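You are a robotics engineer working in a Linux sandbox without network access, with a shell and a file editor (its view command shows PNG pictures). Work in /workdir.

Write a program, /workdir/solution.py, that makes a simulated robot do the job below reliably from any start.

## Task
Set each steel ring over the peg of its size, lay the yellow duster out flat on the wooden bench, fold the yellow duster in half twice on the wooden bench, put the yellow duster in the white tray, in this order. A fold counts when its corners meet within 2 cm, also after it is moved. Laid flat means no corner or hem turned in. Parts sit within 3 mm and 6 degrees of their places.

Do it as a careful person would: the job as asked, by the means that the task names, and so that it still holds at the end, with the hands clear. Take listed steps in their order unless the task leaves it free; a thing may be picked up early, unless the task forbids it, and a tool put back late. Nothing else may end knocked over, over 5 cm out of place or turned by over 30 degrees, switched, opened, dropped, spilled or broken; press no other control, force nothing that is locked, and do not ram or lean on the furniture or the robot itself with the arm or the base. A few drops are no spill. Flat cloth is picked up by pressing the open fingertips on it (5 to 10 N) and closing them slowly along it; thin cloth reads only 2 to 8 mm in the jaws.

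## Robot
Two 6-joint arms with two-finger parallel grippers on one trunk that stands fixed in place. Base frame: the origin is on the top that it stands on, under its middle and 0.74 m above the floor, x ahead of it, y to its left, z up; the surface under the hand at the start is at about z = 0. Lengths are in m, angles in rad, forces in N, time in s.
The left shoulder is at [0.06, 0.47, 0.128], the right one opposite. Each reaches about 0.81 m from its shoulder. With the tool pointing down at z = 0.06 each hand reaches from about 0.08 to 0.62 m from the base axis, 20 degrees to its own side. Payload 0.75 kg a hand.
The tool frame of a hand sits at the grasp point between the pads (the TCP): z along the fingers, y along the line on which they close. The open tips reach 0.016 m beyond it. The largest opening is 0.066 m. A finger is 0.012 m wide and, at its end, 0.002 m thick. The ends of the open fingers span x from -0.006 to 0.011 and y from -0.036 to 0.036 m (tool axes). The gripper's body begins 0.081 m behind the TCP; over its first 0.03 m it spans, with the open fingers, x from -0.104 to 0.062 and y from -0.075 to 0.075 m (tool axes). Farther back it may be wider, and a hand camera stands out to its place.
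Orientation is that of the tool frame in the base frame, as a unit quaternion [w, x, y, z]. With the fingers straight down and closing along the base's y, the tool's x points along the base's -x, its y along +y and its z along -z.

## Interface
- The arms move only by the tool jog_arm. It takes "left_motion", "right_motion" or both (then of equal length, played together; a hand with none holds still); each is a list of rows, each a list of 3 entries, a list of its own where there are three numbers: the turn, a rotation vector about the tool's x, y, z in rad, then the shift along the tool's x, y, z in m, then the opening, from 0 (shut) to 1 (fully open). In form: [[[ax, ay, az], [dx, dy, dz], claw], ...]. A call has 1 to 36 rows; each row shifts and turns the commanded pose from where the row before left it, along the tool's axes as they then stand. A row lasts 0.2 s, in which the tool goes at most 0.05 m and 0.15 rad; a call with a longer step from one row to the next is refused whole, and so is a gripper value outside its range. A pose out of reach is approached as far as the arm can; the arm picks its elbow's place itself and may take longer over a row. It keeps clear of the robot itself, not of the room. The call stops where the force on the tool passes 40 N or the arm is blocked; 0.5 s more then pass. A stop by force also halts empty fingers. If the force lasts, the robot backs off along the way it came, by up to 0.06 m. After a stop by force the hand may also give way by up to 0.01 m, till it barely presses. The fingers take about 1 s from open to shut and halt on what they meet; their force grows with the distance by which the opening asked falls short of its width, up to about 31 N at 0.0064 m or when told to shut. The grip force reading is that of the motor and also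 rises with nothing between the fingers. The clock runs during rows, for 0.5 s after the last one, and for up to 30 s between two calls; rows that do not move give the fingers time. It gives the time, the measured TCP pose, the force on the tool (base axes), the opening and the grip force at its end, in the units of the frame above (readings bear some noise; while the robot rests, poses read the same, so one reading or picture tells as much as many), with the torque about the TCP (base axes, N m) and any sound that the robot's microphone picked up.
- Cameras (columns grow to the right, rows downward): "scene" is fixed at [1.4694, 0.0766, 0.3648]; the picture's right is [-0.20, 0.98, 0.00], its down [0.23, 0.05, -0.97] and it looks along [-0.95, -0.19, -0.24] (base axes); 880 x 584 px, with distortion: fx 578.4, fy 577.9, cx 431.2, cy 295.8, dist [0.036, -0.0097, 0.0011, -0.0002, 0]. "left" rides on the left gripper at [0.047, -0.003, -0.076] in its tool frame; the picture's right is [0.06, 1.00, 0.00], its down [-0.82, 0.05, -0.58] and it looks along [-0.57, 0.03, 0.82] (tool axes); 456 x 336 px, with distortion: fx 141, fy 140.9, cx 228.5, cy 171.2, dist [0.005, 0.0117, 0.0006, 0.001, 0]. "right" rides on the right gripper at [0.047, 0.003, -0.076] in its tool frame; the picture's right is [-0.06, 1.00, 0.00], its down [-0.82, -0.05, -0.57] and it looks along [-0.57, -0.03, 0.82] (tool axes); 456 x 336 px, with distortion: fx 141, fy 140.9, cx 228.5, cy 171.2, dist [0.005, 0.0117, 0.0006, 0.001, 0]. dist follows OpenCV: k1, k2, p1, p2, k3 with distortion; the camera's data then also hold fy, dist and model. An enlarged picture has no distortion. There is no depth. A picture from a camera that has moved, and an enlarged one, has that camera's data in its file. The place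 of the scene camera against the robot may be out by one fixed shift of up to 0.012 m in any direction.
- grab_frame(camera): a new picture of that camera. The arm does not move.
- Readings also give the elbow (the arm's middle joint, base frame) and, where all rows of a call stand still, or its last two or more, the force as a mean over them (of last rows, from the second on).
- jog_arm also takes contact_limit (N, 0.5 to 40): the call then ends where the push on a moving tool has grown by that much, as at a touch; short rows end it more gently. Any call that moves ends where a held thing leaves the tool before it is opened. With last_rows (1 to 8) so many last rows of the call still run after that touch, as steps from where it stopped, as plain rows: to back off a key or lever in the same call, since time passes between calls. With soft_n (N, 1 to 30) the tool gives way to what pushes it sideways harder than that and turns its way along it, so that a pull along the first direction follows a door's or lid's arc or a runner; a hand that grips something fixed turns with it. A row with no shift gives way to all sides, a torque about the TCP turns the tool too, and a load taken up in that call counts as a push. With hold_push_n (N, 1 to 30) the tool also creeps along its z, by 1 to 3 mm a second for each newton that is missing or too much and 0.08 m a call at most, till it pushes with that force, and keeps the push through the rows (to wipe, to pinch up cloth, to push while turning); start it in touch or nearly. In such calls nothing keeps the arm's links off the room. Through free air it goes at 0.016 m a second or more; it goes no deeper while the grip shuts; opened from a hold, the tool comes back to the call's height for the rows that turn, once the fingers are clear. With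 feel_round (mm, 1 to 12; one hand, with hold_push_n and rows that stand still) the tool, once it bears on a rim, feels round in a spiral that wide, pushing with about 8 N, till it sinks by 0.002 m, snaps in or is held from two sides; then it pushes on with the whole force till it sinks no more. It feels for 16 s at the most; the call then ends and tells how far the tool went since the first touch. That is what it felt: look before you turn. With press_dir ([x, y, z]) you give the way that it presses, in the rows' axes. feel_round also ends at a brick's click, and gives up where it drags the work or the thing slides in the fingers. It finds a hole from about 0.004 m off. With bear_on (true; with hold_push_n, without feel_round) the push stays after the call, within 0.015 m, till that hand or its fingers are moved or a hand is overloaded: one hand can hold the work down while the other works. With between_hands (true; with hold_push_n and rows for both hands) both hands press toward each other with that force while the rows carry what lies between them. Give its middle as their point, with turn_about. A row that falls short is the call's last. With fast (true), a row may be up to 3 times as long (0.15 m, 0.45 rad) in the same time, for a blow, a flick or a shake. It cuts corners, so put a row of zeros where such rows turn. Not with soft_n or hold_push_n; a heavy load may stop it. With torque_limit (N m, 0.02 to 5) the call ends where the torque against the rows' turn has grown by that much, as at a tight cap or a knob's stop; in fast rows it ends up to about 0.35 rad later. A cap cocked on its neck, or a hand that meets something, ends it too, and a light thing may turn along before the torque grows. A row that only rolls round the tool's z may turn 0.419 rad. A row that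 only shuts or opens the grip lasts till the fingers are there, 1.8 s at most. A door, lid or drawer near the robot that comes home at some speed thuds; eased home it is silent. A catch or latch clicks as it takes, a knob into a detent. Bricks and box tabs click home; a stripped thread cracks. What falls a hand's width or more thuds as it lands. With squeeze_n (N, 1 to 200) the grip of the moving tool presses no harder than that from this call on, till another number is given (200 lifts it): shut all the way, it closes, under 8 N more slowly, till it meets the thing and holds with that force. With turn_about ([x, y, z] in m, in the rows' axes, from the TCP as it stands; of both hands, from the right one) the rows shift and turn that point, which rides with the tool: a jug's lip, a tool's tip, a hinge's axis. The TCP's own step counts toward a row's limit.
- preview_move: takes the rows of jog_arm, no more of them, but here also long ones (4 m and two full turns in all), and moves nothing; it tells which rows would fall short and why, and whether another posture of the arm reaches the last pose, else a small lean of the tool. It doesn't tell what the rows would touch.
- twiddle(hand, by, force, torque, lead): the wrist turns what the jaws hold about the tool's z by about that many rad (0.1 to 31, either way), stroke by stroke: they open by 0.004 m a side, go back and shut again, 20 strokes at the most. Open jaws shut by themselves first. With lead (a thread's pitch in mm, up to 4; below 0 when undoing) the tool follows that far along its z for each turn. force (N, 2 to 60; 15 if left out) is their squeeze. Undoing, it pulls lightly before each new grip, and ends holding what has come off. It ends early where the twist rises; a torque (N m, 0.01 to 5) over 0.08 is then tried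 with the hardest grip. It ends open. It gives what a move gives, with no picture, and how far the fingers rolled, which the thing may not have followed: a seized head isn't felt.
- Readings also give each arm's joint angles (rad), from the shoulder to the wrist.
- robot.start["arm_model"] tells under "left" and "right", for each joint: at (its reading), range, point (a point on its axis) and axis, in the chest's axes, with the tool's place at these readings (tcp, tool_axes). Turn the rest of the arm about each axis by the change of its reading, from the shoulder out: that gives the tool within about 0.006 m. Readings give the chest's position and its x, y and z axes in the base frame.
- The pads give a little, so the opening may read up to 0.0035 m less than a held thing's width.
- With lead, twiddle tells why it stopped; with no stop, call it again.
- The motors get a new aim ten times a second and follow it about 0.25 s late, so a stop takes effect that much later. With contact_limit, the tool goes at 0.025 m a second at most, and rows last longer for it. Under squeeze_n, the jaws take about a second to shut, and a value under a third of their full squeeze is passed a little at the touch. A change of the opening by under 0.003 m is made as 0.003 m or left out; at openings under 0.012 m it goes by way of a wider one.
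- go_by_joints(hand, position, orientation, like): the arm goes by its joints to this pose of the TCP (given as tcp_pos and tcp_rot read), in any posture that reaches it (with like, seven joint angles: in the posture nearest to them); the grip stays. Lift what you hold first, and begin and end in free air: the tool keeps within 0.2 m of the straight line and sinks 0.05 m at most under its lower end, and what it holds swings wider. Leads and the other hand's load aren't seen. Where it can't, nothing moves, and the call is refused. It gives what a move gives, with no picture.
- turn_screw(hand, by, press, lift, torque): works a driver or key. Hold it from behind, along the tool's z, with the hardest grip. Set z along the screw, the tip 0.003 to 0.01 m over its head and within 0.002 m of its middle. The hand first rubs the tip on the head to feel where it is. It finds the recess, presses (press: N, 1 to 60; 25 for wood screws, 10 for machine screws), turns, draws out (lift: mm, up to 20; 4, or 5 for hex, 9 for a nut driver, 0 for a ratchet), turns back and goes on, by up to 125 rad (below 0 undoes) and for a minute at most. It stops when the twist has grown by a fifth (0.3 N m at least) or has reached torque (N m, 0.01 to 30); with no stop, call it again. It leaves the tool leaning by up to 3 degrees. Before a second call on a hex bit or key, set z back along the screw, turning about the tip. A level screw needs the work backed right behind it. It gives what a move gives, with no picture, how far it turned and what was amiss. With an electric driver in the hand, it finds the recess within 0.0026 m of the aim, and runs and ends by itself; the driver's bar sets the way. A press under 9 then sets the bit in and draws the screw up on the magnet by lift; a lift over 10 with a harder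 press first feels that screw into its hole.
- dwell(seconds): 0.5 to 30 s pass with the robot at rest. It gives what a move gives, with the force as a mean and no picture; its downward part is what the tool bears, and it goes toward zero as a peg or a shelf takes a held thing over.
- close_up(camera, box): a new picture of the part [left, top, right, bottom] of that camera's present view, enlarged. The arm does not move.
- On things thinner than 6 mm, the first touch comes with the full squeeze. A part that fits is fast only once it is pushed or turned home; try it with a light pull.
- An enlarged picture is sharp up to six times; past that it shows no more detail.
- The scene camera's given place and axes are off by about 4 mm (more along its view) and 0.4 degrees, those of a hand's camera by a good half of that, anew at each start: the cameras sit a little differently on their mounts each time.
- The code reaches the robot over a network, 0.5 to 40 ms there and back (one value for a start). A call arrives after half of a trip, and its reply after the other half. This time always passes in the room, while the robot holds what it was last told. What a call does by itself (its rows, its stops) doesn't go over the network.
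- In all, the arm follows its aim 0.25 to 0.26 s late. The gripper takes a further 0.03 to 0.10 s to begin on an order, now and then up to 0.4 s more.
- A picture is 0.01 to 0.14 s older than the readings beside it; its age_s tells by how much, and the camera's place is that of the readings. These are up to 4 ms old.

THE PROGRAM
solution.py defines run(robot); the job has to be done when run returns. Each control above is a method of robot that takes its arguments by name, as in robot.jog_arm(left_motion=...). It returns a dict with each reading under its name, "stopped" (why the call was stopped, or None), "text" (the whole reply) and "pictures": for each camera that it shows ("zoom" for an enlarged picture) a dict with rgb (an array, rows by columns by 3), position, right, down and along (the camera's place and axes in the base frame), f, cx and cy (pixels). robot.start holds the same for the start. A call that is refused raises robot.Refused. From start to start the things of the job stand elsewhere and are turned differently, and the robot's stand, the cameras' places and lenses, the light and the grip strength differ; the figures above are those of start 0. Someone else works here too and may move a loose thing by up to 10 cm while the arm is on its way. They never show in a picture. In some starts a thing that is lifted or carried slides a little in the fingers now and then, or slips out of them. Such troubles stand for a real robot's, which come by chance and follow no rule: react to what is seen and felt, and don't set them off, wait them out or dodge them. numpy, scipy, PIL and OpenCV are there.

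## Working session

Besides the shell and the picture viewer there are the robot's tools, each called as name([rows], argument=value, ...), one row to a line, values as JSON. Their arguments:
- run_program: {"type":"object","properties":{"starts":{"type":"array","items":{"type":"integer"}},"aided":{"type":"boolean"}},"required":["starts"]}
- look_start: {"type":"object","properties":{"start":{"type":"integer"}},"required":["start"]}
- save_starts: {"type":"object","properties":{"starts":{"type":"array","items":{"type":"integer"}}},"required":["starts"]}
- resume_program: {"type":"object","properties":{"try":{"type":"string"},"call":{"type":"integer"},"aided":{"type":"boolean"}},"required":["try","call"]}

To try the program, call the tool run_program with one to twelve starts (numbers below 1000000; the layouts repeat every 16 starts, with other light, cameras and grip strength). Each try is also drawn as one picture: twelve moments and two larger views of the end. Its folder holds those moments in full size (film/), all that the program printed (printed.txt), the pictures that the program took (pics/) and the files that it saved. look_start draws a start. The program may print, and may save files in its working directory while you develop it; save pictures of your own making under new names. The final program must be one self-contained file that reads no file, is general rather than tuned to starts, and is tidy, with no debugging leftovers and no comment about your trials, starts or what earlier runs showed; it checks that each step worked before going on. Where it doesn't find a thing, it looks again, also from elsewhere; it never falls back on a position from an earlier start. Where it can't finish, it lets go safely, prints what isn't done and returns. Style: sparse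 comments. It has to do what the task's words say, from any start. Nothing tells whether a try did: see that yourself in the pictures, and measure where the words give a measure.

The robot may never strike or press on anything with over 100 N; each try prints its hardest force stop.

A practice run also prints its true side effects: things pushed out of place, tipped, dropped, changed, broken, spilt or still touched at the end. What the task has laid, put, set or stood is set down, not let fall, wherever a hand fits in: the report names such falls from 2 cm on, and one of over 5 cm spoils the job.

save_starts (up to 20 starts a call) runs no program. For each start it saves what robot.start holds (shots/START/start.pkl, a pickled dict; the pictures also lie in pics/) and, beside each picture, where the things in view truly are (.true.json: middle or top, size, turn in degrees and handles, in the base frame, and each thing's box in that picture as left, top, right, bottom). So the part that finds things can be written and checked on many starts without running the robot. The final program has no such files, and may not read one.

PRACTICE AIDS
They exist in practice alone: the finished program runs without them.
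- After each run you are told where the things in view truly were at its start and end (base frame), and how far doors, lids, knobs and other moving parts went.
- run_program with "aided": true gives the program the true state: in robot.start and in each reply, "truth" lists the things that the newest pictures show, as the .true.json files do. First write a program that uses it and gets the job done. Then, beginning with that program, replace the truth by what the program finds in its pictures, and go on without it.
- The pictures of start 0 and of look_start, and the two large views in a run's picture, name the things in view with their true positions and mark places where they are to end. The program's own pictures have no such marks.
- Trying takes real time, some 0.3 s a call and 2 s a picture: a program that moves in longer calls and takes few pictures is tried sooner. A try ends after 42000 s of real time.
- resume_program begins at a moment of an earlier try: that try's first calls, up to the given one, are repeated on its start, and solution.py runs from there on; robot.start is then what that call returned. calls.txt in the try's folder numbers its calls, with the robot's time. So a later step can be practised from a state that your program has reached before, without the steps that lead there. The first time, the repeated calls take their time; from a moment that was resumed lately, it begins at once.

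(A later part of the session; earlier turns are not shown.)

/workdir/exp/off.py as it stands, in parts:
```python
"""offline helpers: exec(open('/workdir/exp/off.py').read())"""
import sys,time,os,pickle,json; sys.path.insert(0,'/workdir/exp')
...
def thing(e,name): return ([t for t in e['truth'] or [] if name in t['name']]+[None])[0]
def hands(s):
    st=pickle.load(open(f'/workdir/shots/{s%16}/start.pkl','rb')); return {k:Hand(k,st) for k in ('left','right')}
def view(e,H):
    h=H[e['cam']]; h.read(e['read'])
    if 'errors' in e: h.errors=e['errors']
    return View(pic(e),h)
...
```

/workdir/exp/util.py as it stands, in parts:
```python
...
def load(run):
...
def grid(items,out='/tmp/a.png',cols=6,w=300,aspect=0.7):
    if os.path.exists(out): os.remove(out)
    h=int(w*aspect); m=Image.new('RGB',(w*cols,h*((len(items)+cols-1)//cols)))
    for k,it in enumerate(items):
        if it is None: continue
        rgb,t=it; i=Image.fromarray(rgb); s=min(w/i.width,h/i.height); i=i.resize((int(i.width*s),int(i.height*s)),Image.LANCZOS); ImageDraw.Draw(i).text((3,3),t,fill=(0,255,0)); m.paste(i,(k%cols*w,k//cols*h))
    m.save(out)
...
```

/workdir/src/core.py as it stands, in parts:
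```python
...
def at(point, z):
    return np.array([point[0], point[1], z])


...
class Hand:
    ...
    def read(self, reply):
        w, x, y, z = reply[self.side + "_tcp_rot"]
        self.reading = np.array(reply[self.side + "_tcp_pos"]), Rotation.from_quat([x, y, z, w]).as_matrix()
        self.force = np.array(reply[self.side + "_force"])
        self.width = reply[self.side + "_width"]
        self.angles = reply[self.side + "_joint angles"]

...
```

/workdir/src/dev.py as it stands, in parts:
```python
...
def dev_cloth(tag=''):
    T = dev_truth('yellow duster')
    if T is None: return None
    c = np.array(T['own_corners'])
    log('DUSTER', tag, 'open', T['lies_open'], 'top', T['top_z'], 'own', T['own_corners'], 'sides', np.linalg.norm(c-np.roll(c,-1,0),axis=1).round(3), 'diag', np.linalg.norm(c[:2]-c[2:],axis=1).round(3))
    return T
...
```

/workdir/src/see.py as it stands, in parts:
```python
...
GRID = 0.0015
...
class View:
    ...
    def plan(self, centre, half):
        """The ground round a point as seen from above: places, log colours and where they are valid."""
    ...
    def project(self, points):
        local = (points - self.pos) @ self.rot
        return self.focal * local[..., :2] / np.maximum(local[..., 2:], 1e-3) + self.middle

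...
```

View /tmp/a.png

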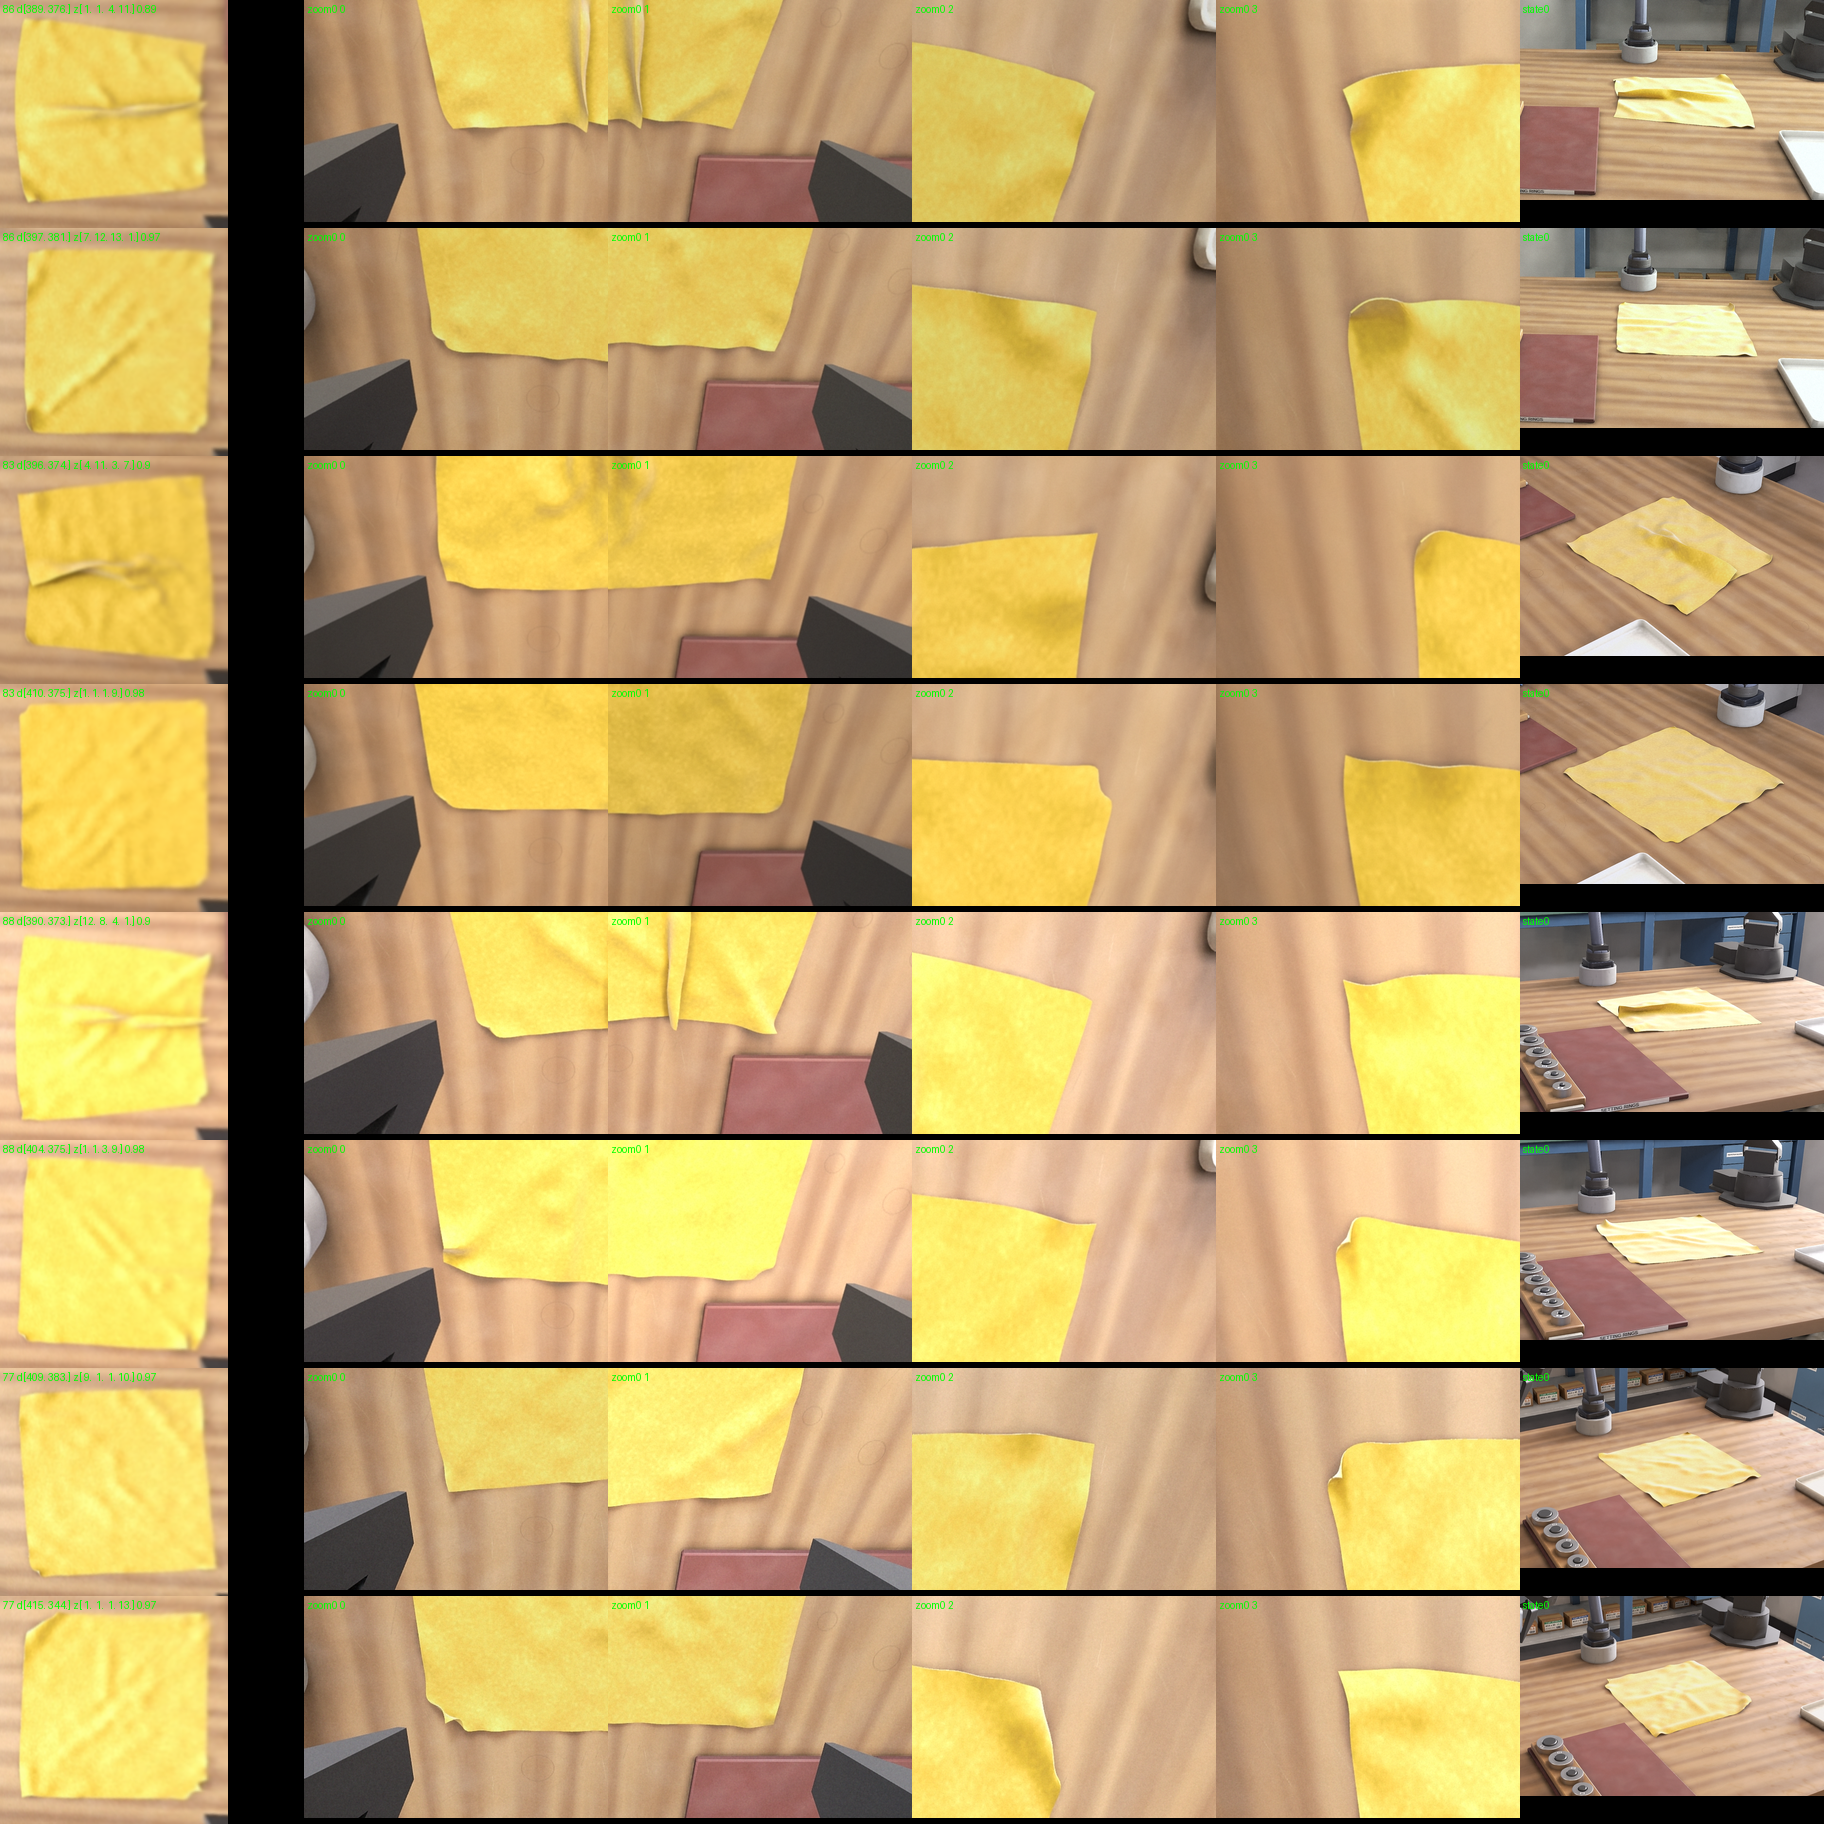

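```bash
cd /workdir
python3 - <<'E'
exec(open('/workdir/exp/off.py').read())
items=[]
for r in (80,81,85,87,88,90,93):
    L=load(f'025_start{r}')
    for i,e in enumerate(L):
        if e['tag']=='over1' and L[i+1]['tag'].startswith('zoom1'):
            j=max(k for k in range(i) if L[k]['tag']=='over0'); e0=L[j]
            c=np.array(thing(e0,'yellow duster')['own_corners']); v=view(e0,hands(r)); pl,logs,valid=v.plan(at(c.mean(0),0),0.18)
            im=np.clip(np.exp(logs)-6,0,255).astype(np.uint8)[::-1,::-1].copy()
            for k,p in enumerate(c):
                u=((c.mean(0)-p)[1::-1]/GRID+120).astype(int); cv2.circle(im,(int(u[0]),int(u[1])),2,(255,0,0),-1); cv2.putText(im,f'{k}:{p[2]*1000:.0f}',(int(u[0]*0.8+10),int(u[1]*0.8+28)),0,.4,(0,0,0),1)
            items.append((im,str(r)))
            c=np.array(thing(e,'yellow duster')['own_corners'])
            for k in (1,2):
                v=view(L[i+k],hands(r)); im=v.rgb.copy()
                sh=np.zeros(3)
                for q,p in enumerate(c):
                    u=v.project(p).astype(int); cv2.circle(im,(int(u[0]),int(u[1])),3,(255,0,0),-1); cv2.putText(im,f'{q}:{p[2]*1000:.0f}',(int(u[0]+5),int(u[1])),0,.5,(0,0,0),1)
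                items.append((im,L[i+k]['tag']))
grid(items[:48],cols=6,w=304,aspect=0.76)
E
```

```text
(no output)
```

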